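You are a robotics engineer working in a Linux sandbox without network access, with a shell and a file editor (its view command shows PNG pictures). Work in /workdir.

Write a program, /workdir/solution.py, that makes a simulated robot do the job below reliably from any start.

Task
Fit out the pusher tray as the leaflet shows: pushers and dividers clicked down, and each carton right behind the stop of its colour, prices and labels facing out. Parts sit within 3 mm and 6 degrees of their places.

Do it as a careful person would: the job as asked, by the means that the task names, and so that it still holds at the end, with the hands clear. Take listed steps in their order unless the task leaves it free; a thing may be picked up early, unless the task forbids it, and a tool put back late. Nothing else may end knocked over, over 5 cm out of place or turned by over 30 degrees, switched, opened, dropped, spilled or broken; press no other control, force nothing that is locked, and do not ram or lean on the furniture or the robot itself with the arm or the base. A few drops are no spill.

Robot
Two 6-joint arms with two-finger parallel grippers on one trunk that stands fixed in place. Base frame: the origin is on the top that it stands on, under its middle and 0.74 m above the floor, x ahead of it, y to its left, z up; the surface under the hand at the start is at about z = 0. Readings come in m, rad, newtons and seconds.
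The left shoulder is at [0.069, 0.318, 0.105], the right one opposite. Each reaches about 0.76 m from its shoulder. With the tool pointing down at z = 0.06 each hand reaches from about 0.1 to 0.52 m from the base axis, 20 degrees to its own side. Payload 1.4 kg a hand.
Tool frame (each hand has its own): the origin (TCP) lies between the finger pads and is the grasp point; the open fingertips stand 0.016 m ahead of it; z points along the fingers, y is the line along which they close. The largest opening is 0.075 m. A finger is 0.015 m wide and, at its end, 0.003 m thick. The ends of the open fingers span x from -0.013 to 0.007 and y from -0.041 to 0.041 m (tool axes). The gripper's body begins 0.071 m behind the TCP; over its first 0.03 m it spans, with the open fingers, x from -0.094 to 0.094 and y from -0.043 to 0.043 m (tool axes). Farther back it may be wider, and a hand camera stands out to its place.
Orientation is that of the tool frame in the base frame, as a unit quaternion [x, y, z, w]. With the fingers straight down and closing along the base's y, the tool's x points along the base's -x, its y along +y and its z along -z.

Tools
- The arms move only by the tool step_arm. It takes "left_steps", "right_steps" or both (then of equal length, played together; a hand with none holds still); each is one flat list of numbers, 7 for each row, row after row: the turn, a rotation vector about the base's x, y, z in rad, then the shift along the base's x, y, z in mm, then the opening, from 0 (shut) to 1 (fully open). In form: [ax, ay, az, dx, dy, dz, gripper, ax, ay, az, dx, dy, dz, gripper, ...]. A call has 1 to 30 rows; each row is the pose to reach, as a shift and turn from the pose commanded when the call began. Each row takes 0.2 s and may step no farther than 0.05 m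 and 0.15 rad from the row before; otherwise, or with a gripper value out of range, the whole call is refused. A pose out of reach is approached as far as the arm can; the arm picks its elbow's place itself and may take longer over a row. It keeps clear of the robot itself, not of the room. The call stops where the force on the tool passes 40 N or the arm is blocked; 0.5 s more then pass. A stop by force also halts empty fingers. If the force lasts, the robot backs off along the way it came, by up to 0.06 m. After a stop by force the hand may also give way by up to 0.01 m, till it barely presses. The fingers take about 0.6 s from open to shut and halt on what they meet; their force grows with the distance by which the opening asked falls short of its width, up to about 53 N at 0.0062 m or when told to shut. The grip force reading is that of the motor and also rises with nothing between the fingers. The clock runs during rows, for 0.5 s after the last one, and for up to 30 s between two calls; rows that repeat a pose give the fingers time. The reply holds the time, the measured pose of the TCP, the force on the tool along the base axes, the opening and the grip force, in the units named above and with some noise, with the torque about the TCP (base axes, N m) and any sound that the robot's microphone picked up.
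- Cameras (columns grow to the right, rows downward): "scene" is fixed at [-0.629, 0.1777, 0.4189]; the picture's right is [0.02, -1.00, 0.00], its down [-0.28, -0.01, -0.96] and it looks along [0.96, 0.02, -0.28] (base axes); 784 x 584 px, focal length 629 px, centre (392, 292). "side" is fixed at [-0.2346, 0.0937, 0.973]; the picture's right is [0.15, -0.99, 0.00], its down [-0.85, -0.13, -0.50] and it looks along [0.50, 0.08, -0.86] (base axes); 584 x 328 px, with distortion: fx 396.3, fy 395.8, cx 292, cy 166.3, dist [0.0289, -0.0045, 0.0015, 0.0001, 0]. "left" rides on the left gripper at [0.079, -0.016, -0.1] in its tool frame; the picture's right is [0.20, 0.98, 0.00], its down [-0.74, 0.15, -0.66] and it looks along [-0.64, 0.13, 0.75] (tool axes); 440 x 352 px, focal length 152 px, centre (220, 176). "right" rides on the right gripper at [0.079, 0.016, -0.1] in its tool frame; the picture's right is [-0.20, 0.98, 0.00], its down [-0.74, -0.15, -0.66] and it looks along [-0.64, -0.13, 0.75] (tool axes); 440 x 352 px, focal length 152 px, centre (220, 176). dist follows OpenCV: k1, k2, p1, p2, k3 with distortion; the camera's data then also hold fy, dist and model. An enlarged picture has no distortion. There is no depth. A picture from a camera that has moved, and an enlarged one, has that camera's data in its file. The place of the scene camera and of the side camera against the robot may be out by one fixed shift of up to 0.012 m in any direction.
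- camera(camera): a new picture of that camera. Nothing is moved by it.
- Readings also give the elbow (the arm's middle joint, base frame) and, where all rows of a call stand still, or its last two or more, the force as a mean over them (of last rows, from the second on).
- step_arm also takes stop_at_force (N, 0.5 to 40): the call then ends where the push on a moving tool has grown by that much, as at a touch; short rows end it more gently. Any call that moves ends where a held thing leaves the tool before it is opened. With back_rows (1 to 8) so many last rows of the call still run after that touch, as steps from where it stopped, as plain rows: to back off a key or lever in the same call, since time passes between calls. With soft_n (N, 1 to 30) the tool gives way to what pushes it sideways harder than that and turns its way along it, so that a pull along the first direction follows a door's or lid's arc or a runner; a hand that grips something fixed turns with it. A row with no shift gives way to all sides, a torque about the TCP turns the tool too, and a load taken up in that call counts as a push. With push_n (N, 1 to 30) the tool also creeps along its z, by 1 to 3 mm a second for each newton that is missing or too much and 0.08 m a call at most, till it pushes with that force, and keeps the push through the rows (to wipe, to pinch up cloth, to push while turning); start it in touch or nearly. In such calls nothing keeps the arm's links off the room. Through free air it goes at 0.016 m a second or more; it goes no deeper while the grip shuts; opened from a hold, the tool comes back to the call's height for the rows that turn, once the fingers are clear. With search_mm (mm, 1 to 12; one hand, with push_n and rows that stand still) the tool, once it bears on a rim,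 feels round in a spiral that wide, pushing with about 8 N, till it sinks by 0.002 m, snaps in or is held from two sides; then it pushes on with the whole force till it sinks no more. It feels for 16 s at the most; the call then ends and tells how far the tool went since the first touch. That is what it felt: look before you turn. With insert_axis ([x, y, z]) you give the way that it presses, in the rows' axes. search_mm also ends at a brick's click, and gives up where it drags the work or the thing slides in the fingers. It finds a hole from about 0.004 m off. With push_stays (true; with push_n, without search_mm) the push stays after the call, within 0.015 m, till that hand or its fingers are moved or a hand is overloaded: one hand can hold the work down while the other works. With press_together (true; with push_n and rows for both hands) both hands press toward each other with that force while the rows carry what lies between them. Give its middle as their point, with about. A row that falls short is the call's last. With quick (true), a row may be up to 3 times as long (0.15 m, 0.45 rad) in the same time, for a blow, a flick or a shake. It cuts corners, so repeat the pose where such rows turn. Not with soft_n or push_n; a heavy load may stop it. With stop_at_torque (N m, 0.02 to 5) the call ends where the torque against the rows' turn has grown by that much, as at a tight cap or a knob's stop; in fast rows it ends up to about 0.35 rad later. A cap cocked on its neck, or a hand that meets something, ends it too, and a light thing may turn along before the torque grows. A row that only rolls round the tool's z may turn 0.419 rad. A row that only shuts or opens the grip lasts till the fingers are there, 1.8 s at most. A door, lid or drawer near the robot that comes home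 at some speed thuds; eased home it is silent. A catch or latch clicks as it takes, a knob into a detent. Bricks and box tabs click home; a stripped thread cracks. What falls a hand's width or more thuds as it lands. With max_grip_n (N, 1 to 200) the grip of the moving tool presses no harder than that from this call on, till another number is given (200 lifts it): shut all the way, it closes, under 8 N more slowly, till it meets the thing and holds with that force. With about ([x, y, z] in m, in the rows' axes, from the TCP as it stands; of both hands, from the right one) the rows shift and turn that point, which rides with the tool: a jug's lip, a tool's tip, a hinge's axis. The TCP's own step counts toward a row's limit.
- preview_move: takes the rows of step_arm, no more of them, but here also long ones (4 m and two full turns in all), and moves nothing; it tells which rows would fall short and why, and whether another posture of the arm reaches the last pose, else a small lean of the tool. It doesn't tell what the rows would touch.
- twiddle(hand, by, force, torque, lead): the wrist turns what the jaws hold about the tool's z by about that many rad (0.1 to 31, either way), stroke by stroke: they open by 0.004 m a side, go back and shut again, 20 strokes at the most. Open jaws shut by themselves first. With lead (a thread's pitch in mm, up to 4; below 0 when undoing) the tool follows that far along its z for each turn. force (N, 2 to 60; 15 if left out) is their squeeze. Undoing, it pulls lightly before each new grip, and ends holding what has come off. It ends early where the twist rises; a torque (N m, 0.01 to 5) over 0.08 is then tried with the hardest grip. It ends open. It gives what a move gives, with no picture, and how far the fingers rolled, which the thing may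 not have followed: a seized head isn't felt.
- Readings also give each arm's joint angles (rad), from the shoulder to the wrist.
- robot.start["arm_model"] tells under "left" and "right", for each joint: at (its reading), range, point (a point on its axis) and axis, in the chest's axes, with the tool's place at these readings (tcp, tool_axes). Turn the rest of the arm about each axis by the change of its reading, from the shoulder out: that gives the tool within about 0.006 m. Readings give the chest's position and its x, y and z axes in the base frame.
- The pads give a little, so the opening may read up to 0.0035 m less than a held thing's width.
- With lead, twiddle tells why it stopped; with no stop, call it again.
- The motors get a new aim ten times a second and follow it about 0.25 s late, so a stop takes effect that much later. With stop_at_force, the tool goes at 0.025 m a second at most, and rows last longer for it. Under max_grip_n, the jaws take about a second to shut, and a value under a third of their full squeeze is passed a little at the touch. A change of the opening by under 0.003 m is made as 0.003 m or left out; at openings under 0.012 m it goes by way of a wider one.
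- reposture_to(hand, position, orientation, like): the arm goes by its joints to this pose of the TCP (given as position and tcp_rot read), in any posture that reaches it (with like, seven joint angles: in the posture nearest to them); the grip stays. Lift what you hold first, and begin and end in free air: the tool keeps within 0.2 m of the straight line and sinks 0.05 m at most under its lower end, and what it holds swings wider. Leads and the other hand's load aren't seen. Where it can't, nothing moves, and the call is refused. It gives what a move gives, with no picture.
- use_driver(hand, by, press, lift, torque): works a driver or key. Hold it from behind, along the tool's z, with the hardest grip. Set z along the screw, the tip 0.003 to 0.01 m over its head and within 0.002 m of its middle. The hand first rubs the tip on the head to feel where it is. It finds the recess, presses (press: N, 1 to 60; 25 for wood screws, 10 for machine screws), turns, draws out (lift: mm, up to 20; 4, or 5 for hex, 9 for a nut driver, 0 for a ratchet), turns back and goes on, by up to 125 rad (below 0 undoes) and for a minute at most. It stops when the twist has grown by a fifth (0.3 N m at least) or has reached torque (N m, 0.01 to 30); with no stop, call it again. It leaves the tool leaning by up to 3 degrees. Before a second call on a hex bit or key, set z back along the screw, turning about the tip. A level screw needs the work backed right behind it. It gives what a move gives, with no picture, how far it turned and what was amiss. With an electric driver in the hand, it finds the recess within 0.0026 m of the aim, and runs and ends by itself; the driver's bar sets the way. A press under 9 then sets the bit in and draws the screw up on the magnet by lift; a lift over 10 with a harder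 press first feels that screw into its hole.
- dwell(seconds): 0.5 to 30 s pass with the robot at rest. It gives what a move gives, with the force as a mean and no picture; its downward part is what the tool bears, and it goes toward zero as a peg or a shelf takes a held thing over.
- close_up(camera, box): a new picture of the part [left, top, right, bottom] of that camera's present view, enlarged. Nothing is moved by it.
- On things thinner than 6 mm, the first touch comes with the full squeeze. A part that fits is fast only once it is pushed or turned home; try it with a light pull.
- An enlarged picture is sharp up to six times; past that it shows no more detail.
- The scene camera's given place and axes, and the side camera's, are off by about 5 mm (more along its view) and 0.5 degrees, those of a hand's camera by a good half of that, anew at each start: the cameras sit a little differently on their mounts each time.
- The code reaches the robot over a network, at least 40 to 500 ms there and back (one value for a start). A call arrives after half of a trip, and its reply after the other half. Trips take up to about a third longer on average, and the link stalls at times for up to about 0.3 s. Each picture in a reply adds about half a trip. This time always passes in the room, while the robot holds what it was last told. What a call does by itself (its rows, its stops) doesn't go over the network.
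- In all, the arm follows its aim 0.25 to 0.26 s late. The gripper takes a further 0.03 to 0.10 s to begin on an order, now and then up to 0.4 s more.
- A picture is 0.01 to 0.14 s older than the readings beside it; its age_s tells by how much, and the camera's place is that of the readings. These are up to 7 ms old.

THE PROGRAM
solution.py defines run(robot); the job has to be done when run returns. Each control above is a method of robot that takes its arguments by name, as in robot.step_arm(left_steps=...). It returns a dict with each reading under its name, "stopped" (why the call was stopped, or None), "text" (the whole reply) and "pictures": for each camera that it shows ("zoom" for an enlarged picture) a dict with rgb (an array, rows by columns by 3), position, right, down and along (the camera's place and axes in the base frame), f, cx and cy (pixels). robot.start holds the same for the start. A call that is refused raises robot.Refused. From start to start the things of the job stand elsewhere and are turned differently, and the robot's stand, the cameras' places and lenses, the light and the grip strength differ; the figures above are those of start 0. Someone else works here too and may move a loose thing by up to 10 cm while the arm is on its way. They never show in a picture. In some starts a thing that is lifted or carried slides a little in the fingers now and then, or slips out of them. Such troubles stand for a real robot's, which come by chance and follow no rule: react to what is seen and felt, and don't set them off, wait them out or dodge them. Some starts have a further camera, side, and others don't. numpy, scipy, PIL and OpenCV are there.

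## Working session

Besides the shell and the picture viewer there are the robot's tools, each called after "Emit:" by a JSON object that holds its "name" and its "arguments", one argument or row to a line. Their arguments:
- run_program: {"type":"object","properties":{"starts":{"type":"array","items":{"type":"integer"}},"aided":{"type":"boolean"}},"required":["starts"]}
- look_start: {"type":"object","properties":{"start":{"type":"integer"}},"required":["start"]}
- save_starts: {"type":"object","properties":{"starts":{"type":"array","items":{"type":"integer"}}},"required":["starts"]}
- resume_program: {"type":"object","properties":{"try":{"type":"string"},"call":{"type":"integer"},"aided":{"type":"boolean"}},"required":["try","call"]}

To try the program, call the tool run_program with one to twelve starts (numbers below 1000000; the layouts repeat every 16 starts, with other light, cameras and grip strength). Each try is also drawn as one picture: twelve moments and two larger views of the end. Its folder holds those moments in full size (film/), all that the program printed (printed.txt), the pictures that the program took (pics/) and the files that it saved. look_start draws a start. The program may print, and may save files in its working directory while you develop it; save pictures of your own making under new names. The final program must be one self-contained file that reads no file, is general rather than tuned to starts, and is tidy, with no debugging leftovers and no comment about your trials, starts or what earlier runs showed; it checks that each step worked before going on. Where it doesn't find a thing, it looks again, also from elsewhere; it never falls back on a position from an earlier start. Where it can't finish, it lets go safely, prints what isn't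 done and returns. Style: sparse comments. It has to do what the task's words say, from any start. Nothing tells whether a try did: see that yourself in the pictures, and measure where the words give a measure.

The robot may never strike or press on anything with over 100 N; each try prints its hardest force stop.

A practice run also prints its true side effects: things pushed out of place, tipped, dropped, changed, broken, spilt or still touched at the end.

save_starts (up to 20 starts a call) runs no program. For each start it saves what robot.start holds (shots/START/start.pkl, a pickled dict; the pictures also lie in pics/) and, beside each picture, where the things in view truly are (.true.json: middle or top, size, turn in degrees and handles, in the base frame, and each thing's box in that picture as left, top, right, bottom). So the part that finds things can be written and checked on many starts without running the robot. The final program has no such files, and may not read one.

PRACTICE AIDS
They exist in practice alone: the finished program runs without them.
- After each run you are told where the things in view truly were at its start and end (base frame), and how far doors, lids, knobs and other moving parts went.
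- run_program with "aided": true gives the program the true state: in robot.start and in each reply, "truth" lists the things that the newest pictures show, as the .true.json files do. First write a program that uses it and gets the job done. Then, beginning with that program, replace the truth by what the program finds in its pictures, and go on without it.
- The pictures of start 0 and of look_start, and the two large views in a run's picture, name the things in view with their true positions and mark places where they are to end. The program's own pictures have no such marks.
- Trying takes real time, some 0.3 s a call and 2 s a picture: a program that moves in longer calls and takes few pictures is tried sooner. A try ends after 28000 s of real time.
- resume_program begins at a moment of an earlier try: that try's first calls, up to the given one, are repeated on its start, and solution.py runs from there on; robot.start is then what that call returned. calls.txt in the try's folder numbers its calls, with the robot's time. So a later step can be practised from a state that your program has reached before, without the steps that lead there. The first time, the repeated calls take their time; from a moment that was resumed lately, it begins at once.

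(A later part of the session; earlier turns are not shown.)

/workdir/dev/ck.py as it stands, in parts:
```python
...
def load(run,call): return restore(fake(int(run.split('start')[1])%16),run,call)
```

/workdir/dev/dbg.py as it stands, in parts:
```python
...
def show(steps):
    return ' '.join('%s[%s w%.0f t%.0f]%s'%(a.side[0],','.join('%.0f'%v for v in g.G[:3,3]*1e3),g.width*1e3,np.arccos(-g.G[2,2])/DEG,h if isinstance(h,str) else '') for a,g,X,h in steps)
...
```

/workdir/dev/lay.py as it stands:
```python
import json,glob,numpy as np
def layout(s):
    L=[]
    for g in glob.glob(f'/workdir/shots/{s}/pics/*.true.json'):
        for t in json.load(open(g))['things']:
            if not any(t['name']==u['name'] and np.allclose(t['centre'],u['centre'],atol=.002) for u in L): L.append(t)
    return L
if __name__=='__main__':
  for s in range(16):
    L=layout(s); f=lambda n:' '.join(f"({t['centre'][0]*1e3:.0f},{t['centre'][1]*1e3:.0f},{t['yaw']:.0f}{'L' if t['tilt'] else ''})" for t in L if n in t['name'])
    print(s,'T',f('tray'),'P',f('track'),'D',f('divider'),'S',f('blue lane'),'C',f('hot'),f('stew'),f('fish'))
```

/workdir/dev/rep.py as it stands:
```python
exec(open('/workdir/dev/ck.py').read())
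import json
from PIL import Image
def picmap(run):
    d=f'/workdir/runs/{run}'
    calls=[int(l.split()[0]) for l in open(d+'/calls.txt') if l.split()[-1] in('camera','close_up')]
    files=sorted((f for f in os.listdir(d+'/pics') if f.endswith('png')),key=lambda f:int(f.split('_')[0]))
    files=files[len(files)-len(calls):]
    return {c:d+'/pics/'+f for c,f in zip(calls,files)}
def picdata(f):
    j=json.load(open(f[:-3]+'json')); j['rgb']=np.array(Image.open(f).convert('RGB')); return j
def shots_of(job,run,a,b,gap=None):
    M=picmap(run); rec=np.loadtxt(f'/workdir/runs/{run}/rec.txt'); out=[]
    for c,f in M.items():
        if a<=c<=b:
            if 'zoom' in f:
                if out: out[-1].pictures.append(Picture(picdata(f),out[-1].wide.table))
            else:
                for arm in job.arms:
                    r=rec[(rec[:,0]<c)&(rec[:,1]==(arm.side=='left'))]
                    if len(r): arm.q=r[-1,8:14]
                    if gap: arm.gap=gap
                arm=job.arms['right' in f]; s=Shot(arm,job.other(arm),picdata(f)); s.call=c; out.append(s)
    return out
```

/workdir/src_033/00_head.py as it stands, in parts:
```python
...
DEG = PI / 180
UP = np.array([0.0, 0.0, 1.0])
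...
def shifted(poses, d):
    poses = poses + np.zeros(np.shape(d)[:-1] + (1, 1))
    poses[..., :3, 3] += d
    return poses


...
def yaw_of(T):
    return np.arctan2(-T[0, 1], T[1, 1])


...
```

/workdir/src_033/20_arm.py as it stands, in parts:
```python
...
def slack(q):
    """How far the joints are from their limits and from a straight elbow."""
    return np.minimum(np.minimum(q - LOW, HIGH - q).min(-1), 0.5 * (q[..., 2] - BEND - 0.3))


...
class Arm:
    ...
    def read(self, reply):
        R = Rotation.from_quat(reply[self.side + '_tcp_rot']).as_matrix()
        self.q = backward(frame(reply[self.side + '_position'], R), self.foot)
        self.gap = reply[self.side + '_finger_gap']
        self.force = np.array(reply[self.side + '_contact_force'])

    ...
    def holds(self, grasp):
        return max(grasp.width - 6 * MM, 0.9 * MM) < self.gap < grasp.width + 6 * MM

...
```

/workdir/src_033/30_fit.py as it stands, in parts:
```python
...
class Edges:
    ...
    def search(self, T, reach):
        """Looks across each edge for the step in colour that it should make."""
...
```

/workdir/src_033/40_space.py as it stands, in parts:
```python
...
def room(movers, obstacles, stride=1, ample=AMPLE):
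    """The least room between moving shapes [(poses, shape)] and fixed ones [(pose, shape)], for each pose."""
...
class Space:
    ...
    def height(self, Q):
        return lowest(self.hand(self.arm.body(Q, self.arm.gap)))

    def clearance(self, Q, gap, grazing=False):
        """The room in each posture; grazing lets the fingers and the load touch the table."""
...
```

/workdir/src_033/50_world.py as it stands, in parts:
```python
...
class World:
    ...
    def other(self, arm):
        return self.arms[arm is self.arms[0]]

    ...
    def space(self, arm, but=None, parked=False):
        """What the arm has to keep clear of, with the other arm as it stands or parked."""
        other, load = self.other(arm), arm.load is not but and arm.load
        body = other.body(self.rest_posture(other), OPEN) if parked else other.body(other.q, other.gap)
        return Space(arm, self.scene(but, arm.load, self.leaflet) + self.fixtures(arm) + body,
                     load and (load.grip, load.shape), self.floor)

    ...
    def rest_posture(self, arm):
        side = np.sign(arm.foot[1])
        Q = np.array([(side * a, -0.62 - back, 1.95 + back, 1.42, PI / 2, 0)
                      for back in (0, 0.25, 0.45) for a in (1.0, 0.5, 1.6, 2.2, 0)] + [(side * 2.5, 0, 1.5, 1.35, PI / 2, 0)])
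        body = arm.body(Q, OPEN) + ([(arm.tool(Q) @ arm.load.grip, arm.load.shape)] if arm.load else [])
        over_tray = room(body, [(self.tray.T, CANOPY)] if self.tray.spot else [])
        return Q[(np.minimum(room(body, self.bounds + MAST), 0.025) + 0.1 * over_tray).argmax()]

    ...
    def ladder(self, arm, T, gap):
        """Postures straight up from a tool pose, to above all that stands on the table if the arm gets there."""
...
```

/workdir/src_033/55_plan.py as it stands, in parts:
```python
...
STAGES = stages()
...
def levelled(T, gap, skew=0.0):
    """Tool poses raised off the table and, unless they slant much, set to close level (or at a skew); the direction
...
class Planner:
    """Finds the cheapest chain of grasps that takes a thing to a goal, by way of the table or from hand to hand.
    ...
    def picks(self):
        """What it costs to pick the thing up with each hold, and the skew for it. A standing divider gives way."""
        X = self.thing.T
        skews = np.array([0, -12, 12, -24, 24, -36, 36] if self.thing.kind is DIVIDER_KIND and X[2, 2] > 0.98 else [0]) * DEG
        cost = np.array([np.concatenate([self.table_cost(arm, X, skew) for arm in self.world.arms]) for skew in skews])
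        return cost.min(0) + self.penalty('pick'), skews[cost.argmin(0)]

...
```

```bash
cd /workdir; tail -70 runs/033_start138/log.txt | cut -c1-220; ls runs/033_start138/ck runs/033_start115/ck; cat dev/dbg.py
```

```text
2013 c728    tray left 0.70 505 [ 0.4 -0.3 -0.5 -0.4 -0.2  0. ]
2015 c730    tray right 0.66 285 [ 0.4 -1.2 -3.3 -0.6 -0.2 -0.1]
2016 c730    grip 0.40 118 [-0.1 -0.  -0.2 -0.   0.  -0. ] gap 29.2
2016 c730    snug [-0.3 -2.4  1.4] [-0.9 -0.4  2.1  0.5 -0.  -0.1] [ 0.4 -0.2 -0.8]
2026 c736    tray left 0.72 570 [ 0.3 -1.4 -0.5 -0.2 -0.3 -0.1]
2028 c738    tray right 0.64 288 [ 0.3 -0.9 -3.5 -0.6 -0.2 -0.1]
2028 c738    seated? green carton 0.59 0.59 136 [-0.6 -0.2  0.1  0.  -0.4  0. ]
2028 c738 CK
2030 c738 STEP blue carton [  10.9 -122.    -0. ] 0.7 r[11,0,85 w30 t15] 0
2039 c742    confirm blue carton 0.83 83 [-0.5 -2.6  0.6 -0.7 -0.3  1. ]
2039 c742    review red carton 0.23 24 1.5
2043 c743    settle 0 [-0.3 -1.  -0.3  0.6  0.1 -0.2] 1.1
2048 c744    creep [ 0.4 -1.3 -0.7] [ 0.4  0.1 -0.2] [-0.8  0.4 -0.1]
2051 c745    shut gap 29.1 [ 0.5 -0.2  0. ]
2060 c749    grip 0.71 98 [ 1.7 -1.7  0.3  1.   0.1 -0.1] gap 29.1
2060 c749 CK
2060 c749 STEP blue carton held 0.2 r[13,2,84 w30 t15] 0
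2080 c755    tray right 0.64 474 [-1.6 -0.3  0.2 -0.7 -0.3 -0.3]
2082 c757    tray left 0.76 235 [ 1.4 -1.2 -2.9 -0.4  0.  -0.2]
2082 c757    grip 0.68 110 [-0.1  0.4  0.9 -0.1 -0.2  0.2] gap 29.1
2082 c757    facing True 4.4
2090 c758    settle 0 [-0.1  0.7  2.1  0.2  0.4 -0. ] 1.4
2092 c760    tray right 0.67 472 [-1.1 -0.7  0.5 -0.4 -0.2 -0.1]
2094 c762    tray left 0.75 231 [ 1.1 -1.7 -2.5 -0.4  0.  -0.2]
2094 c762    grip 0.58 115 [-0.3  0.1 -0.1 -0.1  0.2  0.3] gap 29.1
2094 c762    facing True 6.2
2115 c765    settle 2 [ 0.5  0.4  1.6  0.1  0.2 -0.2] 1.0
2121 c768    tray right 0.66 460 [-1.4 -0.4  1.3 -0.8 -0.2 -0.2]
2124 c770    tray left 0.75 289 [ 1.3 -2.  -2.7 -0.5 -0.  -0.2]
2124 c770    grip 0.49 99 [-0.1  0.1  0.3 -0.3  0.5  0.2] gap 29.1
2134 c771    creep [-0.1 -1.5  3.4] [-0.3 -0.6  0.4] [-0.1 -0.6 -1.2]
2150 c773    settle 1 [ 0.7 -0.1  0.5  0.2 -0.1  0.1] 0.6
2152 c775    tray right 0.70 462 [-1.6 -1.5  1.  -1.  -0.1  0. ]
2154 c777    tray left 0.76 305 [ 1.1 -2.2 -2.8 -0.5  0.  -0.2]
2155 c777    grip 0.39 76 [ 0.5 -0.3 -0.4 -0.1  0.1  0.1] gap 29.1
2160 c778    snug [0.  2.5 2. ] [ 0.8  2.8  0.2  0.3 -0.3 -0.2] [0.4 3.1 0.9]
2168 c781    tray right 0.74 472 [-1.6 -0.8  0.6 -0.8 -0.1 -0.2]
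2171 c783    tray left 0.76 321 [ 1.1 -1.9 -2.9 -0.5  0.1 -0.1]
2172 c783    grip 0.45 76 [ 0.3  0.2 -0.3 -0.1  0.6  0.3] gap 29.1
2172 c783    snug [-0.4 -2.1  2.8] [-0.2 -1.1  4.6 -0.2  0.7  0.2] [-0.4 -4.3 -3.1]
2185 c789    tray right 0.73 546 [-0.9 -0.6 -0.1 -0.7 -0.3 -0.1]
2187 c791    tray left 0.76 298 [ 1.1 -1.9 -2.9 -0.5  0.  -0.1]
2187 c791    seated? blue carton 0.69 0.69 79 [ 1.1 -0.   0.1 -0.   0.5  1.3]
2187 c791 CK
2191 c791 STEP red carton [-111.3  -10.1    0. ] 9.8 r[16,0,81 w30 t60]table l[-0,0,56 w30 t0] 0
2208 c793 TROUBLE no free way for the right arm 
2208 c793 CK
2212 c793 STEP red carton [-111.3  -10.1    0. ] 12.3 r[16,0,81 w30 t60]table l[-0,0,56 w30 t0] 0
2218 c793 TROUBLE no free way for the right arm 
2218 c793 CK
2223 c793 STEP red carton [-111.3  -10.1    0. ] 14.8 r[16,0,81 w30 t60]table l[-0,0,56 w30 t0] 0
2230 c793 TROUBLE no free way for the right arm 
2230 c793 CK
2235 c793 STEP red carton [-111.3  -10.1    0. ] 17.3 r[16,0,81 w30 t60]table l[-0,0,56 w30 t0] 0
2242 c793 TROUBLE no free way for the right arm 
2242 c793 CK
2244 c793 TROUBLE no way was found to fit the next part 
2244 c793 CK
2312 c819 find 0 red carton ('0.78', 230, array([-110.7,  -10.4,    0. ]), array([0., 0., 1.]))
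2312 c819 refine red carton [0.5 0.8 0.  0.  0.  0.6] 6.9
2315 c819 TROUBLE no way was found to fit the next part 
2315 c819 CK
2352 c834 TROUBLE no free way for the right arm 
2352 c834 CK
2396 c860 find 0 red carton ('0.80', 228, array([-110.3,  -10.7,    0. ]), array([0., 0., 1.]))
2396 c860 refine red carton [0.4 0.7 0.  0.  0.  0.2] 6.0
2398 c860 TROUBLE no way was found to fit the next part 
2398 c860 CK
2434 c875 TROUBLE no free way for the right arm 
2439 c875 END 343 MB 174 s cpu
runs/033_start115/ck:
0.pkl
152.pkl
156.pkl
197.pkl
234.pkl
250.pkl
264.pkl
276.pkl
288.pkl
312.pkl
326.pkl
340.pkl
352.pkl
364.pkl
388.pkl
405.pkl
416.pkl
450.pkl
463.pkl
494.pkl
509.pkl
520.pkl
555.pkl
568.pkl
586.pkl
588.pkl
589.pkl
590.pkl
591.pkl
592.pkl
593.pkl
594.pkl

runs/033_start138/ck:
0.pkl
180.pkl
192.pkl
211.pkl
228.pkl
243.pkl
255.pkl
268.pkl
291.pkl
308.pkl
319.pkl
342.pkl
357.pkl
371.pkl
407.pkl
420.pkl
458.pkl
469.pkl
500.pkl
513.pkl
546.pkl
557.pkl
590.pkl
604.pkl
637.pkl
650.pkl
682.pkl
700.pkl
738.pkl
749.pkl
791.pkl
793.pkl
819.pkl
834.pkl
860.pkl
import pickle, time, os, json
np.set_printoptions(linewidth=200, suppress=True, precision=1)
U = np.array([1e3] * 3 + [1 / DEG] * 3)
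T0 = time.time(); CALLS = [0]; TROUBLES = [0]; MAXTROUBLE = 99; STOP = [lambda job: False]
class Halt(BaseException): pass
def log(*a):
    with open('log.txt', 'a') as f: print('%4d c%d' % (time.time() - T0, CALLS[0]), *a, file=f)
def log_reply(arm, reply):
    with open('rec.txt', 'a') as f: print(CALLS[0], int(arm.side == 'left'), *np.round(np.r_[arm.aim, arm.q, arm.force, reply[arm.side + '_wrist_torque']], 5), file=f)
    extra = ' '.join(l for l in reply['text'].split('\n') if not l.startswith(tuple(k for k in reply if k != 'text') + ('chest', 'left_', 'right_')))
    if reply['stopped'] or extra.strip() or 'short' in reply['text'] or 'reach' in reply['text']: log('   reply', arm.side, arm.force, reply['stopped'], extra[:400], ' '.join(l for l in reply['text'].split('\n') if 'reach' in l)[:300])
def show(steps):
    return ' '.join('%s[%s w%.0f t%.0f]%s'%(a.side[0],','.join('%.0f'%v for v in g.G[:3,3]*1e3),g.width*1e3,np.arccos(-g.G[2,2])/DEG,h if isinstance(h,str) else '') for a,g,X,h in steps)
def keep(name, shot, fit):
    if "runs" not in os.getcwd(): return
    os.makedirs('fits', exist_ok=True); ims = []
    for p in [p for s in (shot if isinstance(shot, list) else [shot]) for p in s.pictures]:
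        im = cv2.resize(p.rgb.clip(0, 255).astype('u1'), (550, 440), interpolation=cv2.INTER_CUBIC); k = 550 / p.size[0]
        for e in fit.edges:
            if e.pic is p:
                for u, d, w, sc in zip(e.found - e.miss[:, None] * e.normal, e.miss, e.clear, e.scale):
                    cv2.circle(im, tuple(np.round((u * k - .5) * 8).astype(int)), 9, (0, 255, 0) if abs(d) < np.hypot(.8, .00035 * sc) and w > 0 else (255, 0, 0), -1, cv2.LINE_AA, 3)
        ims.append(im)
    if ims: cv2.imwrite('fits/%04d_%s%d.jpg' % (CALLS[0], name, len(os.listdir('fits'))), np.hstack(ims)[..., ::-1])
def halt(job):
    TROUBLES[0] += 1
    if TROUBLES[0] > MAXTROUBLE: raise Halt()
class Counted:
    def __init__(s, r): s.r, s.start, s.Refused = r, r.start, r.Refused
    def __getattr__(s, n):
        def f(**k):
            CALLS[0] += 1; o = getattr(s.r, n)(**k)
            if n == 'camera' and o.get('truth'):
                with open('truth.jsonl', 'a') as g: print(json.dumps([CALLS[0], [{a: b for a, b in t.items() if a in ('name', 'centre', 'yaw', 'tilt')} for t in o['truth']]]), file=g)
            return o
        return f
def singles(robot):
    D = {k: v for k, v in globals().items() if isinstance(v, (type, Kind, Shape)) and getattr(v, '__module__', '') == Kind.__module__}
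    for c in LANES: D.update({'sk' + c: STOP_KINDS[c], 'ck' + c: CARTON_KINDS[c], 's' + c: STOPS[c], 'c' + c: CARTONS[c]})
    for i, st in enumerate(STAGES):
        for j, s in enumerate(st): D['seat%d%d' % (i, j)] = s
    D['robot'] = robot; return D
def dump(obj, robot, f):
    ids = {id(v): k for k, v in singles(robot).items()}
    class P(pickle.Pickler):
        def persistent_id(s, o): return 'none' if isinstance(o, Picture) else ids.get(id(o))
    P(open(f, 'wb')).dump(obj)
def undump(f, robot):
    D = {**singles(robot), 'none': None}
    class Q(pickle.Unpickler):
        def persistent_load(s, k): return D[k]
    return Q(open(f, 'rb')).load()
def checkpoint(job):
    os.makedirs('ck', exist_ok=True); L, job.lookouts = job.lookouts, None
    dump(job, job.robot, 'ck/%d.pkl' % CALLS[0]); job.lookouts = L; log('CK')
    if STOP[0](job): raise Halt()
def restore(robot, run, call):
    import glob
    job = undump(glob.glob('/workdir/runs/%s*/ck/%d.pkl' % (run, call))[0], robot); job.lookouts = {a: lookouts(a) for a in job.arms}; CALLS[0] = call; return job
DROPS = {}
def dropping(thing, when):
    todo = DROPS.get(int(os.getcwd().split('start')[-1].split('_')[0]), []) if 'start' in os.getcwd() else []
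    for d in todo:
        if d[0] in thing.name and d[1] == when:
            todo.remove(d); return True
def drop(arm):
    log('DROP', arm.load.name, arm.load.T[:3, 3] * 1e3); arm.send([arm.aim] * 4, arm.load.grasp.opening); raise Trouble('dropped on purpose')
_pick, _fit = Hands.pick, Fitting.run
def pick2(s, thing, arm, *a):
    _pick(s, thing, arm, *a)
    if dropping(thing, 'lift'): drop(arm)
def fit2(s):
    if dropping(s.thing, 'seat'):
        s.hands.descend(s.arm, shift(0.012, 0.01, 0.07) @ s.over(s.seat.entry[-1])); drop(s.arm)
    _fit(s)
Hands.pick, Fitting.run = pick2, fit2
LIMIT = [5000]; POISES = [0]; FIRST = {}
_cp, _poise, _survey = checkpoint, Fitting.poise, Job.survey
def checkpoint(job):
    _cp(job)
    if time.time() - T0 > LIMIT[0]: raise Halt()
def poise2(s, probe):
    POISES[0] += 1; log('  POISE', s.thing.name, s.seat.at[0, 3] * 1e3, probe[:2, 3] * 1e3)
    if POISES[0] > 32: raise Halt()
    _poise(s, probe)
def survey2(s):
    _survey(s); FIRST.get(int(os.getcwd().split('start')[-1].split('_')[0]), lambda job: 0)(s)
Fitting.poise, Job.survey = poise2, survey2
def squeezes(job):
    for c, force in zip(LANES, (13, 18, 27)):
        t = next(t for t in job.things if t.kind is CARTON_KINDS[c])
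        for g in t.kind.grasps: g.squeeze = force
        try: job.carry(t, [t.T] + list(job.free_spots(t, 10))); log('SQUEEZED', c, force)
        except Trouble as e: log('TROUBLE', e); job.recover()
        for g in t.kind.grasps: g.squeeze = 9
```

```bash
cd /workdir; cat dev/ck.py; cat dev/t91.py; grep -h "out of reach" runs/03[123]*/log.txt | cut -c1-260 | sed 's/.*reply//' | head -40; grep -c "out of reach" runs/03[123]*/log.txt
```

```text
exec(open('/workdir/dev/env.py').read())
_l=log; exec(open('/workdir/dev/dbg.py').read()); log=_l; log_reply=lambda *a:None
def load(run,call): return restore(fake(int(run.split('start')[1])%16),run,call)
exec(open('/workdir/dev/rep.py').read())
run=sys.argv[1]; job=load(run,int(sys.argv[2])); rec=np.loadtxt(f'/workdir/runs/{run}/rec.txt')
print('tray',job.tray.T[:3,3]*1e3, yaw_of(job.tray.T)/DEG)
for c in map(int,sys.argv[3:]):
    r=rec[rec[:,0]==c][0]; arm=job.arms[1-int(r[1])]; q=r[8:14]
    T=arm.tool(q); L=inv(job.tray.T)@T
    print(c,arm.side,'q',q/DEG,'aim-q',(r[2:8]-q)/DEG,'tips',place(L,TIPS)*1e3,'z',L[:3,2]*10,'x',L[:3,0]*10,'F',r[14:17],'M',r[17:20]*10)
    body=arm.body(q[None],0.0)
    for t in job.things:
        if t.T is None: continue
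        d=[room([b],[(t.T,t.shape)])[0] for b in body]
        if min(d)<0.029: print('     ',t.name,(inv(job.tray.T)@t.T)[:3,3]*1e3,np.array(d)*1e3)
 left [ 2.1 -0.4  7.9] None  left hand out of reach, approached as far as the arm can: row 2 (row 2: the arm would meet the robot's body; short by 0.005 m and 0.017 rad)
 left [-0.5 -0.7 19. ] None  left hand out of reach, approached as far as the arm can: row 3 (row 3: the arm would meet the robot's body; short by 0.003 m and 0.017 rad)
 left [ 0.8  0.1 -2.5] None  left hand out of reach, approached as far as the arm can: row 2 (row 2: the arm can't take that pose from this posture; short by 0.012 m and 0.105 rad)
 left [-0.6  0.3 -2.1] None  left hand out of reach, approached as far as the arm can: row 4 (row 4: joint 4 at its end (1 is at the shoulder); short by 0.008 m and 0.017 rad)
 left [-4.8  0.  -2.3] None  left hand out of reach, approached as far as the arm can: row 3 (row 3: joint 4 at its end (1 is at the shoulder); short by 0.01 m and 0.035 rad)
 left [-3.7 -0.9 -3.1] None  left hand out of reach, approached as far as the arm can: row 1 (row 1: joint 4 at its end (1 is at the shoulder); short by 0.014 m and 0.0 rad)
 left [ 1.5  0.1 -2. ] None  left hand out of reach, approached as far as the arm can: row 5 (row 5: joint 4 at its end (1 is at the shoulder); short by 0.008 m and 0.0 rad)
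 left [ 1.2 -2.8  0.6] None  left hand out of reach, approached as far as the arm can: row 6 (row 6: joint 4 at its end (1 is at the shoulder); short by 0.012 m and 0.017 rad)
 left [-1.   0.5 18.3] None  left hand out of reach, approached as far as the arm can: row 2 (row 2: the arm would meet the robot's body; short by 0.006 m and 0.017 rad)
 left [0.4 0.2 7.9] None  left hand out of reach, approached as far as the arm can: row 2 (row 2: the arm would meet the robot's body; short by 0.006 m and 0.017 rad)
 left [-0.2  2.  24.6] None  left hand out of reach, approached as far as the arm can: row 1 (row 1: the arm would meet the robot's body; short by 0.003 m and 0.017 rad)
 left [ 0.3 -1.1  7.4] None  left hand out of reach, approached as far as the arm can: row 3 (row 3: the arm would meet the robot's body; short by 0.003 m and 0.017 rad)
 left [ 0.7  0.5 -2.6] None  left hand out of reach, approached as far as the arm can: row 4 (row 4: joint 4 at its end (1 is at the shoulder); short by 0.005 m and 0.017 rad)
 left [ 0.9  0.8 -1.8] None  left hand out of reach, approached as far as the arm can: row 12 (row 12: joint 4 at its end (1 is at the shoulder); short by 0.004 m and 0.0 rad)
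runs/031_start112/log.txt:0
runs/031_start114/log.txt:0
runs/031_start115/log.txt:0
runs/031_start116/log.txt:0
runs/031_start117/log.txt:0
runs/031_start121/log.txt:0
runs/031_start123/log.txt:0
runs/031_start124/log.txt:0
runs/031_start125/log.txt:0
runs/031_start129/log.txt:0
runs/032_start112/log.txt:0
runs/032_start114/log.txt:0
runs/032_start115/log.txt:0
runs/032_start116/log.txt:0
runs/032_start117/log.txt:1
runs/032_start121/log.txt:0
runs/032_start123/log.txt:0
runs/032_start124/log.txt:0
runs/032_start125/log.txt:0
runs/032_start129/log.txt:1
runs/033_start115/log.txt:1
runs/033_start116/log.txt:0
runs/033_start124/log.txt:0
runs/033_start130/log.txt:0
runs/033_start134/log.txt:4
runs/033_start135/log.txt:1
runs/033_start136/log.txt:3
runs/033_start138/log.txt:0
runs/033_start139/log.txt:0
runs/033_start141/log.txt:0
runs/033_start142/log.txt:0
runs/033_start143/log.txt:3
```

```bash
cd /workdir; for r in 134 135 143; do echo == $r; grep -B4 -A3 "stopped short" runs/033_start$r/log.txt | cut -c1-240 | grep -v CK; done
```

```text
== 134
2031 c781    tray right 0.59 317 [-0.1 -1.  -1.2 -0.3  0.1  0.2]
2031 c781    grip 0.65 158 [-0.9 -0.4 -5.7  0.7  3.2 -0. ] gap 29.3
2031 c781    facing True 9.6
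2038 c783    reply left [-0.6  0.3 -2.1] None  left hand out of reach, approached as far as the arm can: row 4 (row 4: joint 4 at its end (1 is at the shoulder); short by 0.008 m and 0.017 rad)
2038 c783 TROUBLE the left arm stopped short 
2042 c785 STEP red carton held 3.0 l[-0,1,62 w30 t3] 0
2063 c793    tray left 0.66 385 [-0.7 -1.  -1.7 -0.2 -0.1  0.1]
2064 c795    tray right 0.58 303 [-0.1 -1.5 -1.  -0.4  0.   0.2]
2064 c795    grip 0.62 156 [-0.9  0.5 -3.1  0.6  2.9  0. ] gap 29.3
2064 c795    facing True 9.4
2066 c796    reply left [-4.8  0.  -2.3] None  left hand out of reach, approached as far as the arm can: row 3 (row 3: joint 4 at its end (1 is at the shoulder); short by 0.01 m and 0.035 rad)
2066 c796 TROUBLE the left arm stopped short 
2068 c798    reply left [-3.7 -0.9 -3.1] None  left hand out of reach, approached as far as the arm can: row 1 (row 1: joint 4 at its end (1 is at the shoulder); short by 0.014 m and 0.0 rad)
2068 c798 TROUBLE the left arm stopped short 
2072 c800    reply left [ 1.5  0.1 -2. ] None  left hand out of reach, approached as far as the arm can: row 5 (row 5: joint 4 at its end (1 is at the shoulder); short by 0.008 m and 0.0 rad)
2072 c800 TROUBLE the left arm stopped short 
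2079 c802 STEP red carton held 3.4 l[-1,0,65 w30 t6]table l[2,0,85 w30 t15] 0
2102 c808    grip 0.79 106 [ 0.3  0.1  0.1 -0.6 -0.4 -0. ] gap 29.3
== 135
1965 c729 STEP blue carton [ 227.4 -148.4   -0. ] 2.5 l[-4,0,55 w30 t30] 0
1974 c734    confirm blue carton 0.91 115 [-1.5 -1.3  3.9 -0.8  0.5  1. ]
1974 c734    review red carton 0.38 41 4.9
1976 c735    reply left [ 1.2 -2.8  0.6] None  left hand out of reach, approached as far as the arm can: row 6 (row 6: joint 4 at its end (1 is at the shoulder); short by 0.012 m and 0.017 rad)
1976 c735 TROUBLE the left arm stopped short 
1978 c736 STEP blue carton [ 227.4 -148.4   -0. ] 2.5 l[3,0,83 w30 t45] 0
1980 c739    confirm blue carton 0.81 68 [ 0.1 -0.8  2.4 -0.5  0.1  0.8]
== 143
2320 c863    tray right 0.73 265 [-1.2  0.3  1.5 -0.3  0.2  0. ]
2321 c863    grip 0.63 161 [-0.8  0.3  0.2  0.7  0.2  0.1] gap 29.0
2321 c863    facing True 10.2
2333 c865    reply left [ 0.7  0.5 -2.6] None  left hand out of reach, approached as far as the arm can: row 4 (row 4: joint 4 at its end (1 is at the shoulder); short by 0.005 m and 0.017 rad)
2333 c865 TROUBLE the left arm stopped short 
2338 c867 STEP blue carton held 3.1 l[-2,1,85 w30 t2] 0
2365 c875    tray left 0.71 523 [ 0.2 -0.9 -1.1 -0.4 -0.4  0.1]
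2367 c877    tray right 0.72 225 [-0.9 -1.7  1.  -0.3  0.   0.1]
2367 c877    grip 0.67 151 [-0.2  0.  -0.3  0.2 -0.3 -0. ] gap 29.0
2367 c877    facing True 8.8
2373 c878    reply left [ 0.9  0.8 -1.8] None  left hand out of reach, approached as far as the arm can: row 12 (row 12: joint 4 at its end (1 is at the shoulder); short by 0.004 m and 0.0 rad)
2373 c878 TROUBLE the left arm stopped short 
2381 c880 STEP blue carton held 3.2 l[-2,1,85 w30 t2]table l[-0,0,56 w30 t0] 0
2400 c886    grip 0.82 94 [ 0.1 -0.7 -5.4 -0.7  1.5  0. ] gap 29.0
```

```bash
cd /workdir; python3 - <<'E'
import numpy as np
np.set_printoptions(linewidth=200,suppress=True,precision=1)
for run,a,b in(('033_start134',770,803),('033_start135',729,737),('033_start143',855,881),('033_start115',578,589)):
    rec=np.loadtxt(f'runs/{run}/rec.txt');print(run)
    for r in rec[(rec[:,0]>=a)&(rec[:,0]<=b)&(rec[:,1]==1)]:
        print(int(r[0]),np.degrees(r[2:8]),np.degrees(r[2:8]-r[8:14]),r[14:17])
import pickle
s=pickle.load(open('shots/0/start.pkl','rb'))
for j in s['arm_model']['left']['joints']: print(j)
E
```

```text
033_start134
770 [-68.1  -1.2 116.2  67.5  89.6 -81.9] [-0.1 -0.4  0.5 -0.5 -0.  -0.4] [ 0.5 -0.5 -0.1]
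771 [-68.1  -8.6  97.7  84.2  89.6 -81.9] [-0.6 -1.8  0.2  0.1 -0.3 -0.6] [ 0.4 -0.2 -1.1]
774 [ -8.2  13.3  72.3  83.6  88.4 -58.6] [ 0.5  0.4 -0.1  0.2 -0.7  0.7] [-3.4 -0.4 -3.9]
775 [ -8.2  17.5  77.6  80.9  88.4 -58.6] [ 0.5 -0.1  2.3 -2.2 -0.6  0.8] [ 1.4 -0.4  0.6]
782 [ -6.5  27.   70.1  87.2  91.4 -56.9] [-0.  -0.6  0.3  0.4 -0.  -0.1] [-1.7 -0.4 -1.3]
783 [ -6.6  26.9  69.7  86.3  92.2 -57.1] [-0.  -0.5 -0.4 -0.4  0.8 -0.2] [-0.6  0.3 -2.1]
784 [ -6.6  26.9  69.7  86.3  92.2 -57.1] [ 0.1 -0.5 -0.3 -0.4  0.8 -0.1] [-0.4  0.8 -1.9]
785 [ -6.6  16.   70.   83.2  92.3 -57.1] [ 0.3 -1.1  0.5 -1.6  1.3  0.5] [ 1.6  0.6 -2.3]
788 [ -6.8  12.8  72.1  83.5  91.5 -57.1] [ 1.   1.4  1.7 -1.   2.9  1.4] [ 0.  -0.2 -0.8]
789 [ -6.8  18.8  75.1  83.2  91.4 -57.1] [ 1.   2.1  1.6 -1.6  2.7  1.4] [-0.7  0.3  0.9]
796 [ -6.5  21.8  71.2  80.1  90.3 -58.8] [ 0.3 -0.4 -1.  -6.3  0.  -1. ] [-4.8  0.  -2.3]
797 [ -6.5  21.8  71.2  80.1  90.3 -58.8] [ 0.3 -0.5 -0.8 -6.6  0.  -1.1] [-5.5 -0.4 -2.8]
798 [ -6.3  21.7  70.6  82.4  89.8 -58.3] [ 0.4 -0.6 -1.  -4.5 -0.5 -0.6] [-3.7 -0.9 -3.1]
799 [ -6.3  21.7  70.6  82.4  89.8 -58.3] [ 0.4 -0.6 -1.  -4.6 -0.5 -0.6] [-4.  -0.4 -3.2]
800 [ -6.8  19.   69.4  88.9  91.4 -57.3] [-0.1 -0.6 -0.2  2.   0.8  0.2] [ 1.5  0.1 -2. ]
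801 [ -6.8  19.   69.4  87.9  91.4 -57.3] [-0.2 -0.6 -0.1  1.1  0.7  0.2] [ 1.7 -0.1 -2.1]
802 [ -6.7  11.5  72.2  83.1  91.4 -57.3] [-0.2 -0.5 -0.2  0.5  0.6  0.3] [ 1.7 -0.5 -0.5]
033_start135
729 [-44.5   7.6  88.9  84.   90.8  45. ] [-0.2 -1.2 -0.5  1.  -0.2 -0.3] [ 0.  -0.9 -1.3]
731 [-73.2  34.4  54.   77.2  61.5 -81.1] [-0.2 -0.5  2.9 -3.4 -0.9 -0.9] [-0.9  3.3 -1.5]
732 [-73.2  39.   52.9  78.8  61.5 -81.1] [-0.1 -1.6  3.8 -3.3 -0.4 -0.4] [ 1.7 -2.9  1.9]
735 [-73.3  49.5  42.6  91.2  62.4 -81.5] [-0.   0.2  0.5  4.2  0.4  0.7] [ 1.2 -2.8  0.6]
736 [-73.4  34.6  50.8  83.9  62.2 -81.5] [-0.2  0.8 -1.8  6.4  0.5  0.9] [ 1.   1.  -2.9]
737 [-77.3  38.7  51.   80.7  46.4 -84.3] [-0.3  3.6 -2.7  5.6  0.4 -1.8] [0.6 3.1 0.9]
033_start143
857 [-29.9 -40.4 109.   84.4  88.6  61.7] [ 0.8 -0.7  1.1  0.6 -0.7  0.9] [ 0.4 -1.3  0.9]
858 [-29.8 -33.7 115.6  84.2  88.7  61.8] [ 0.4  0.4  0.7  0.3 -0.2  0.7] [0.1 0.2 2.2]
864 [-28.9 -16.7 111.2  87.1  89.3  62.6] [-0.  -0.2 -0.1  0.7 -0.3 -0.2] [-0.5  0.1 -0.6]
865 [-28.9 -17.3 110.6  87.3  89.5  62.4] [-0.1 -0.3 -0.4  0.8  0.1 -0.2] [ 0.7  0.5 -2.6]
866 [-28.9 -17.3 110.6  87.3  89.5  62.4] [ 0.2 -0.3 -0.3  0.7  0.4  0.1] [ 0.1  1.8 -2.9]
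867 [-29.1 -32.2 105.4  84.7  89.4  62.3] [ 1.  -0.3 -0.3 -1.   0.9  1.1] [ 1.3  2.1 -2.5]
870 [-30.  -40.5 109.1  84.4  88.6  61.6] [ 1.4  0.1  1.3 -0.9  1.1  1.2] [1.5 1.4 0.3]
871 [-29.9 -33.8 115.7  84.2  88.8  61.7] [ 1.   1.3  1.3 -1.1  2.   1.7] [-1.  -1.   0.2]
878 [-29.4 -17.6 110.3  87.1  89.1  61.5] [-0.1 -0.2 -0.2  0.7  0.6 -0.2] [ 0.9  0.8 -1.8]
879 [-29.4 -17.6 110.3  87.1  89.1  61.5] [-0.  -0.2 -0.1  0.6  0.6 -0.1] [ 0.9  0.4 -2.2]
880 [-29.5 -32.  104.9  84.6  88.9  61.4] [ 1.1 -0.5  0.2 -1.4  1.5  0.7] [ 0.9  1.8 -2.8]
033_start115
580 [-85.5 -53.4 148.8  38.9  53.1 103.7] [-0.1  0.2  0.1  0.  -0.1 -0.2] [-0.1  0.6 -0.3]
581 [-85.5 -53.4 148.8  38.9  53.1 103.7] [-0.3  0.2  0.2  0.1 -0.1 -0.3] [-1.6 -0.6 -0.7]
582 [-116.3  -49.8  134.6   76.8   35.2   66.5] [-0.8  1.3  0.2  1.2 -0.2 -2.4] [0.8 0.1 0.5]
585 [  0.8 -66.2 112.9  65.4  78.6   7.9] [ 178.2  -28.3   -3.2 -106.1  -20.6  178.3] [ 0.4 -1.4 -2.3]
586 [-167.2  -40.   115.2  172.4   95.5 -170.3] [ 0.   0.4 -0.1  2.1  0.3  0.1] [ 0.8  0.1 -2.5]Traceback (most recent call last):
  File "<stdin>", line 9, in <module>
KeyError: 'joints'
```

```bash
cd /workdir; python3 - <<'E'
import numpy as np,glob
np.set_printoptions(linewidth=200,suppress=True,precision=2)
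import pickle
for n in (0,1):
    s=pickle.load(open(f'shots/{n}/start.pkl','rb'))
    print(s['arm_model']['left'])
for f in sorted(glob.glob('runs/03[23]*/rec.txt')):
    r=np.loadtxt(f)
    o=[]
    for side in (1,0):
        m=r[(r[:,1]==side)&(np.abs(r[:,11])<1.7)]
        o+=[np.degrees(np.sort(m[:,5])[-3:]),np.degrees(np.sort(m[:,11])[-3:])]
    print(f[5:17],*o)
E
```

```text
{'at': [-1.08996, 0.38816, 0.0, 1.409, 1.33588, 1.57813, -1.06849], 'range': [[-2.58309, 3.01942], [-1.53589, 2.05949], [0.0, 0.0], [0.03491, 3.05433], [-1.53589, 1.53589], [0.03491, 3.10669], [-2.05949, 2.05949]], 'point': [[0.06, 0.3, -0.0409], [0.0693, 0.3177, 0.0], [0.0693, 0.3177, 0.0], [0.1155, 0.4063, 0.2444], [0.2321, 0.6299, 0.2479], [0.2507, 0.6655, 0.1743], [0.2323, 0.6309, 0.1386]], 'axis': [[0.0, 0.0, -1.0], [-0.8866, 0.4625, 0.0], [0.0, 0.0, 0.0], [-0.8866, 0.4625, 0.0], [-0.8866, 0.4625, 0.0], [0.4625, 0.8866, 0.0086], [0.0025, -0.011, 0.9999]], 'slides': [False, False, False, False, False, False, False], 'tcp': [0.188, 0.6314, 0.0077], 'tool_axes': [[-0.9998, -0.0216, 0.0023], [-0.0215, 0.9997, 0.0111], [-0.0025, 0.011, -0.9999]]}
{'at': [-1.08874, 0.39287, 0.0, 1.41668, 1.33727, 1.57272, -1.0657], 'range': [[-2.58309, 3.01942], [-1.53589, 2.05949], [0.0, 0.0], [0.03491, 3.05433], [-1.53589, 1.53589], [0.03491, 3.10669], [-2.05949, 2.05949]], 'point': [[0.06, 0.3, -0.0409], [0.0693, 0.3177, 0.0], [0.0693, 0.3177, 0.0], [0.1162, 0.4073, 0.2439], [0.2331, 0.6308, 0.2443], [0.2512, 0.6654, 0.1701], [0.2327, 0.6303, 0.135]], 'axis': [[0.0, 0.0, -1.0], [-0.8861, 0.4636, 0.0], [0.0, 0.0, 0.0], [-0.8861, 0.4636, 0.0], [-0.8861, 0.4636, 0.0], [0.4636, 0.886, -0.0052], [0.0041, 0.0037, 1.0]], 'slides': [False, False, False, False, False, False, False], 'tcp': [0.1882, 0.6288, 0.0042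], 'tool_axes': [[-0.9997, -0.0231, 0.0042], [-0.0231, 0.9997, -0.0036], [-0.0041, -0.0037, -1.0]]}
032_start112 [85.05 85.25 87.95] [85.12 85.38 87.04] [83.86 84.04 84.15] [83.04 83.31 84.53]
032_start114 [84.24 84.61 85.94] [84.4  84.46 85.51] [82.92 83.74 84.22] [82.43 82.71 82.93]
032_start115 [84.23 85.94 85.94] [84.42 86.6  86.63] [84.23 84.23 86.37] [83.07 83.97 86.07]
032_start116 [83.86 83.98 84.01] [83.28 83.4  85.2 ] [81.89 82.59 82.92] [82.26 82.42 82.6 ]
032_start117 [85.01 85.15 85.75] [84.71 85.02 85.31] [81.36 81.36 81.54] [82.39 82.57 82.79]
032_start121 [84.69 85.07 85.38] [84.54 85.12 85.76] [83.98 83.98 84.22] [83.08 83.1  84.1 ]
032_start123 [84.52 84.54 85.94] [84.68 84.77 85.15] [82.59 83.14 83.14] [82.74 83.18 83.43]
032_start124 [82.86 83.16 83.16] [83.53 83.67 83.83] [82.85 83.89 84.26] [82.73 82.92 83.76]
032_start125 [85.41 85.77 85.83] [85.53 85.8  85.85] [82.4  82.66 82.92] [81.83 82.73 83.04]
032_start129 [84.69 85.3  85.61] [84.61 84.64 85.67] [81.36 82.59 82.92] [82.45 82.57 84.26]
033_start115 [84.24 85.94 85.94] [84.47 86.75 86.76] [84.23 84.23 86.92] [83.4  83.5  86.33]
033_start116 [84.23 84.51 85.94] [84.25 84.5  85.07] [81.99 82.59 82.92] [82.44 82.47 82.5 ]
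033_start124 [84.07 84.18 84.23] [84.16 84.22 84.36] [84.27 84.31 84.39] [83.59 83.7  84.14]
033_start130 [84.82 84.82 85.94] [84.8  84.82 85.23] [83.64 83.77 84.22] [82.57 82.79 82.88]
033_start134 [87.18 87.95 88.9 ] [86.88 87.   87.02] [81.96 82.54 82.59] [82.5  82.76 82.78]
033_start135 [86.35 86.35 91.23] [85.12 85.66 87.04] [84.18 84.24 84.37] [83.62 84.34 84.96]
033_start136 [85.51 85.58 85.67] [85.44 85.65 85.72] [82.46 83.04 83.66] [82.2  82.47 82.85]
033_start138 [84.72 84.74 84.74] [84.49 84.59 84.73] [84.46 85.94 85.94] [83.83 84.99 85.28]
033_start139 [84.24 84.3  85.45] [84.55 84.56 84.61] [81.36 81.36 81.89] [80.81 82.   82.8 ]
033_start141 [85.23 85.42 85.81] [85.56 85.59 85.67] [81.36 81.36 81.75] [82.04 82.54 82.56]
033_start142 [84.6  84.88 85.94] [84.58 84.9  84.99] [85.49 85.94 85.94] [84.22 84.54 84.94]
033_start143 [87.13 87.32 87.32] [86.51 86.51 86.61] [82.79 83.55 84.11] [82.04 82.43 83.17]
```

```bash
cd /workdir; cat dev/env.py; cat dev/t35.py; grep -h "STEP red carton" runs/0[23]*_start{10,26,42,58,74,90,138}/log.txt 2>/dev/null | cut -c1-200; nproc
```

```text
import glob,os,sys,types
exec(''.join(open(f).read() for f in sorted(glob.glob('/workdir/src/*.py'))))
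exec(open('/workdir/dev/util.py').read()); exec(open('/workdir/dev/lay.py').read().split("if __name__")[0])
U=np.array([1e3]*3+[1/DEG]*3)
def log(*a): print(*a)
def log_reply(*a): pass
def fake(s):
    r=types.SimpleNamespace(); r.start=pickle.load(open(f'/workdir/shots/{s}/start.pkl','rb')); return r
def wire(im,pic,C,scene,k=1,col=(255,0,255)):
    for T,sh in scene:
        M=inv(C)@T
        for e in sh.edges:
            X=place(M,e[:6].reshape(2,3))
            if (X[:,2]>.02).all():
                a,b=np.round((pic.pixel(X)*k-.5)*8).astype(int); cv2.line(im,tuple(a),tuple(b),col,1,cv2.LINE_AA,3)
    return im
def tpose(t):
    T=flat(*t['centre'][:2],t['yaw']*DEG,t['foot_top_z'][0])
    return T@shift(y=.004) if 'tray' in t['name'] else T
RUNS={int(d.split('start')[1]):d for d in sorted(glob.glob('/workdir/runs/01[56]_start*'))}
def shape_of(n):
    for k,s in(('tray',TRAY),('track',PUSHER),('divider',DIVIDER),('red lane',STOPS['red']),('green lane',STOPS['green']),('blue lane',STOPS['blue']),('hot',CARTONS['red']),('stew',CARTONS['green']),('fish',CARTONS['blue'])):
        if k in n: return s
def world(s,trim=True):
    D=pickle.load(open(RUNS[s]+'/data.pkl','rb')); r=fake(s%16); w=World(r); side={a.side:a for a in w.arms}
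    for a,t in zip(w.arms,D['trim']):
        a.trim=t*trim; a.mount=None
    for d in D['shots']:
        (k,q,g),(k2,q2,g2)=d['postures']; a,b=side[k],side[k2]
        a.mount=inv(frame(a.foot)@forward(q)[3])@camera_pose(d['raw'][0])
    for d in D['shots']:
        (k,q,g),(k2,q2,g2)=d['postures']; a,b=side[k],side[k2]; a.q,a.gap,b.q,b.gap=q,g,q2,g2
        sh=Shot(a,b,d['raw'][0]); sh.pictures+=[Picture(z,sh.wide.table) for z in d['raw'][1:]]; w.shots.append(sh)
    L=layout(s%16); w.trayT=D['tray']; w.fix=D['tray']@inv(tpose(next(t for t in L if 'tray' in t['name'])))
    w.truth=[(t['name'],w.fix@tpose(t),shape_of(t['name']),t['tilt']) for t in L if shape_of(t['name'])]
    w.truth.append(('holder',next(T for n,T,_,_ in w.truth if 'blue lane' in n)@shift(z=-.012),HOLDER,0))
    return w
__name__='x'; src=open('/workdir/dev/t30.py').read().replace('w=World(fake(s))','w=Job(fake(s))'); exec(src)
for s in map(int,sys.argv[1:]):
    w=truth_world(s); t0=time.time(); print('==',s,end='')
    way=w.elbow_room()
    if way is not None:
        p=Planner(w,w.tray,[]); i=p.picks[0].argmin(); print(' slide',way*1e3,p.picks[0][i],show([(*p.holds[i],0,0)]),end=''); w.tray_moved(shift(*way)@w.tray.T)
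    for seats in STAGES:
        while w.free(seats):
            try: t,g=w.choose(w.free(seats))
            except Trouble: print('  STUCK',[x.kind.name for x in w.free(seats)],end=';'); break
            c,steps,sk=Planner(w,t,g).search(); print(' ',t.name[0]+t.name.split()[-1][0],'%.1f'%c,'skew%.0f'%(sk/DEG) if sk else '',show(steps) if c>3 and len(steps)>1 or c>5 else steps[0][0].side[0],end=';')
            if isinstance(steps[-1][3],Seat): t.leave(w.tray.spot,steps[-1][3])
            else: t.leave(Spot(steps[-1][2])); print('MOVED',end='')
    print(' %.0fs'%(time.time()-t0),flush=True)
2191 c791 STEP red carton [-111.3  -10.1    0. ] 9.8 r[16,0,81 w30 t60]table l[-0,0,56 w30 t0] 0
2212 c793 STEP red carton [-111.3  -10.1    0. ] 12.3 r[16,0,81 w30 t60]table l[-0,0,56 w30 t0] 0
2223 c793 STEP red carton [-111.3  -10.1    0. ] 14.8 r[16,0,81 w30 t60]table l[-0,0,56 w30 t0] 0
2235 c793 STEP red carton [-111.3  -10.1    0. ] 17.3 r[16,0,81 w30 t60]table l[-0,0,56 w30 t0] 0
2
```

```bash
cd /workdir; cat > dev/t100.py <<'E'
exec(open('/workdir/dev/rep.py').read())
job=load('033_start138',791)
for a in job.arms: print(a.side,a.q/DEG)
t=next(t for t in job.things if t.name=='red carton'); print(t.T[:3,3]*1e3,yaw_of(t.T)/DEG)
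P=Planner(job,t,[STAGES[3][0]]); c=P.picks[0]
for n in np.argsort(c)[:12]:
    if c[n]<np.inf: print('%.1f'%c[n],show([(*P.holds[n],0,'')]))
plan=P.search(); arm,grasp,X,how=plan[1][0]
T,way,_=levelled(t.T@grasp.G,grasp.opening); T=shifted(T,.03*way+.04*UP)
o=job.other(arm); o.q=o.aim=job.rest_posture(o); print('other',o.q/DEG)
rungs=job.ladder(arm,T,grasp.opening); sp=job.space(arm)
for q in rungs: print(q/DEG, sp.clearance(q[None],grasp.opening)*1e3, sp.height(q[None])*1e3, slack(q))
body=arm.body(rungs[-1][None],grasp.opening)
for k,ob in enumerate(sp.obstacles):
    d=np.array([room([b],[ob])[0] for b in body])
    if d.min()<.03: print(k,len(sp.obstacles),ob[0][:3,3]*1e3,d*1e3)
print('tray',job.tray.T[:3,3]*1e3,yaw_of(job.tray.T)/DEG,'leaflet',job.leaflet.spot and job.leaflet.T[:3,3]*1e3)
E
python3 dev/t100.py
```

```text
left [ 15.6 -20.7 108.   73.7 116.6  59.6]
right [78.2 33.4 49.2 81.3 97.  37.7]
[-111.3  -10.1    0. ] -122.76187237495108
4.3 r[16,0,81 w30 t60]
4.4 r[7,0,52 w30 t60]
other [143.2   0.   85.9  77.3  90.    0. ]
[145.    4.8 102.4  68.8 149.3  88.6] [8.4] [108.7] 0.03851709184074359
[145.    4.7  98.9  72.4 149.3  88.6] [6.2] [124.7] 0.03851709184074359
18 27 [ 0.  0. 90.] [ 6.2 27.4 23.7 30.  30.  30.  30. ]
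tray [242.6 117.9   0. ] -136.41494855849282 leaflet [498.  -24.5   0. ]
```

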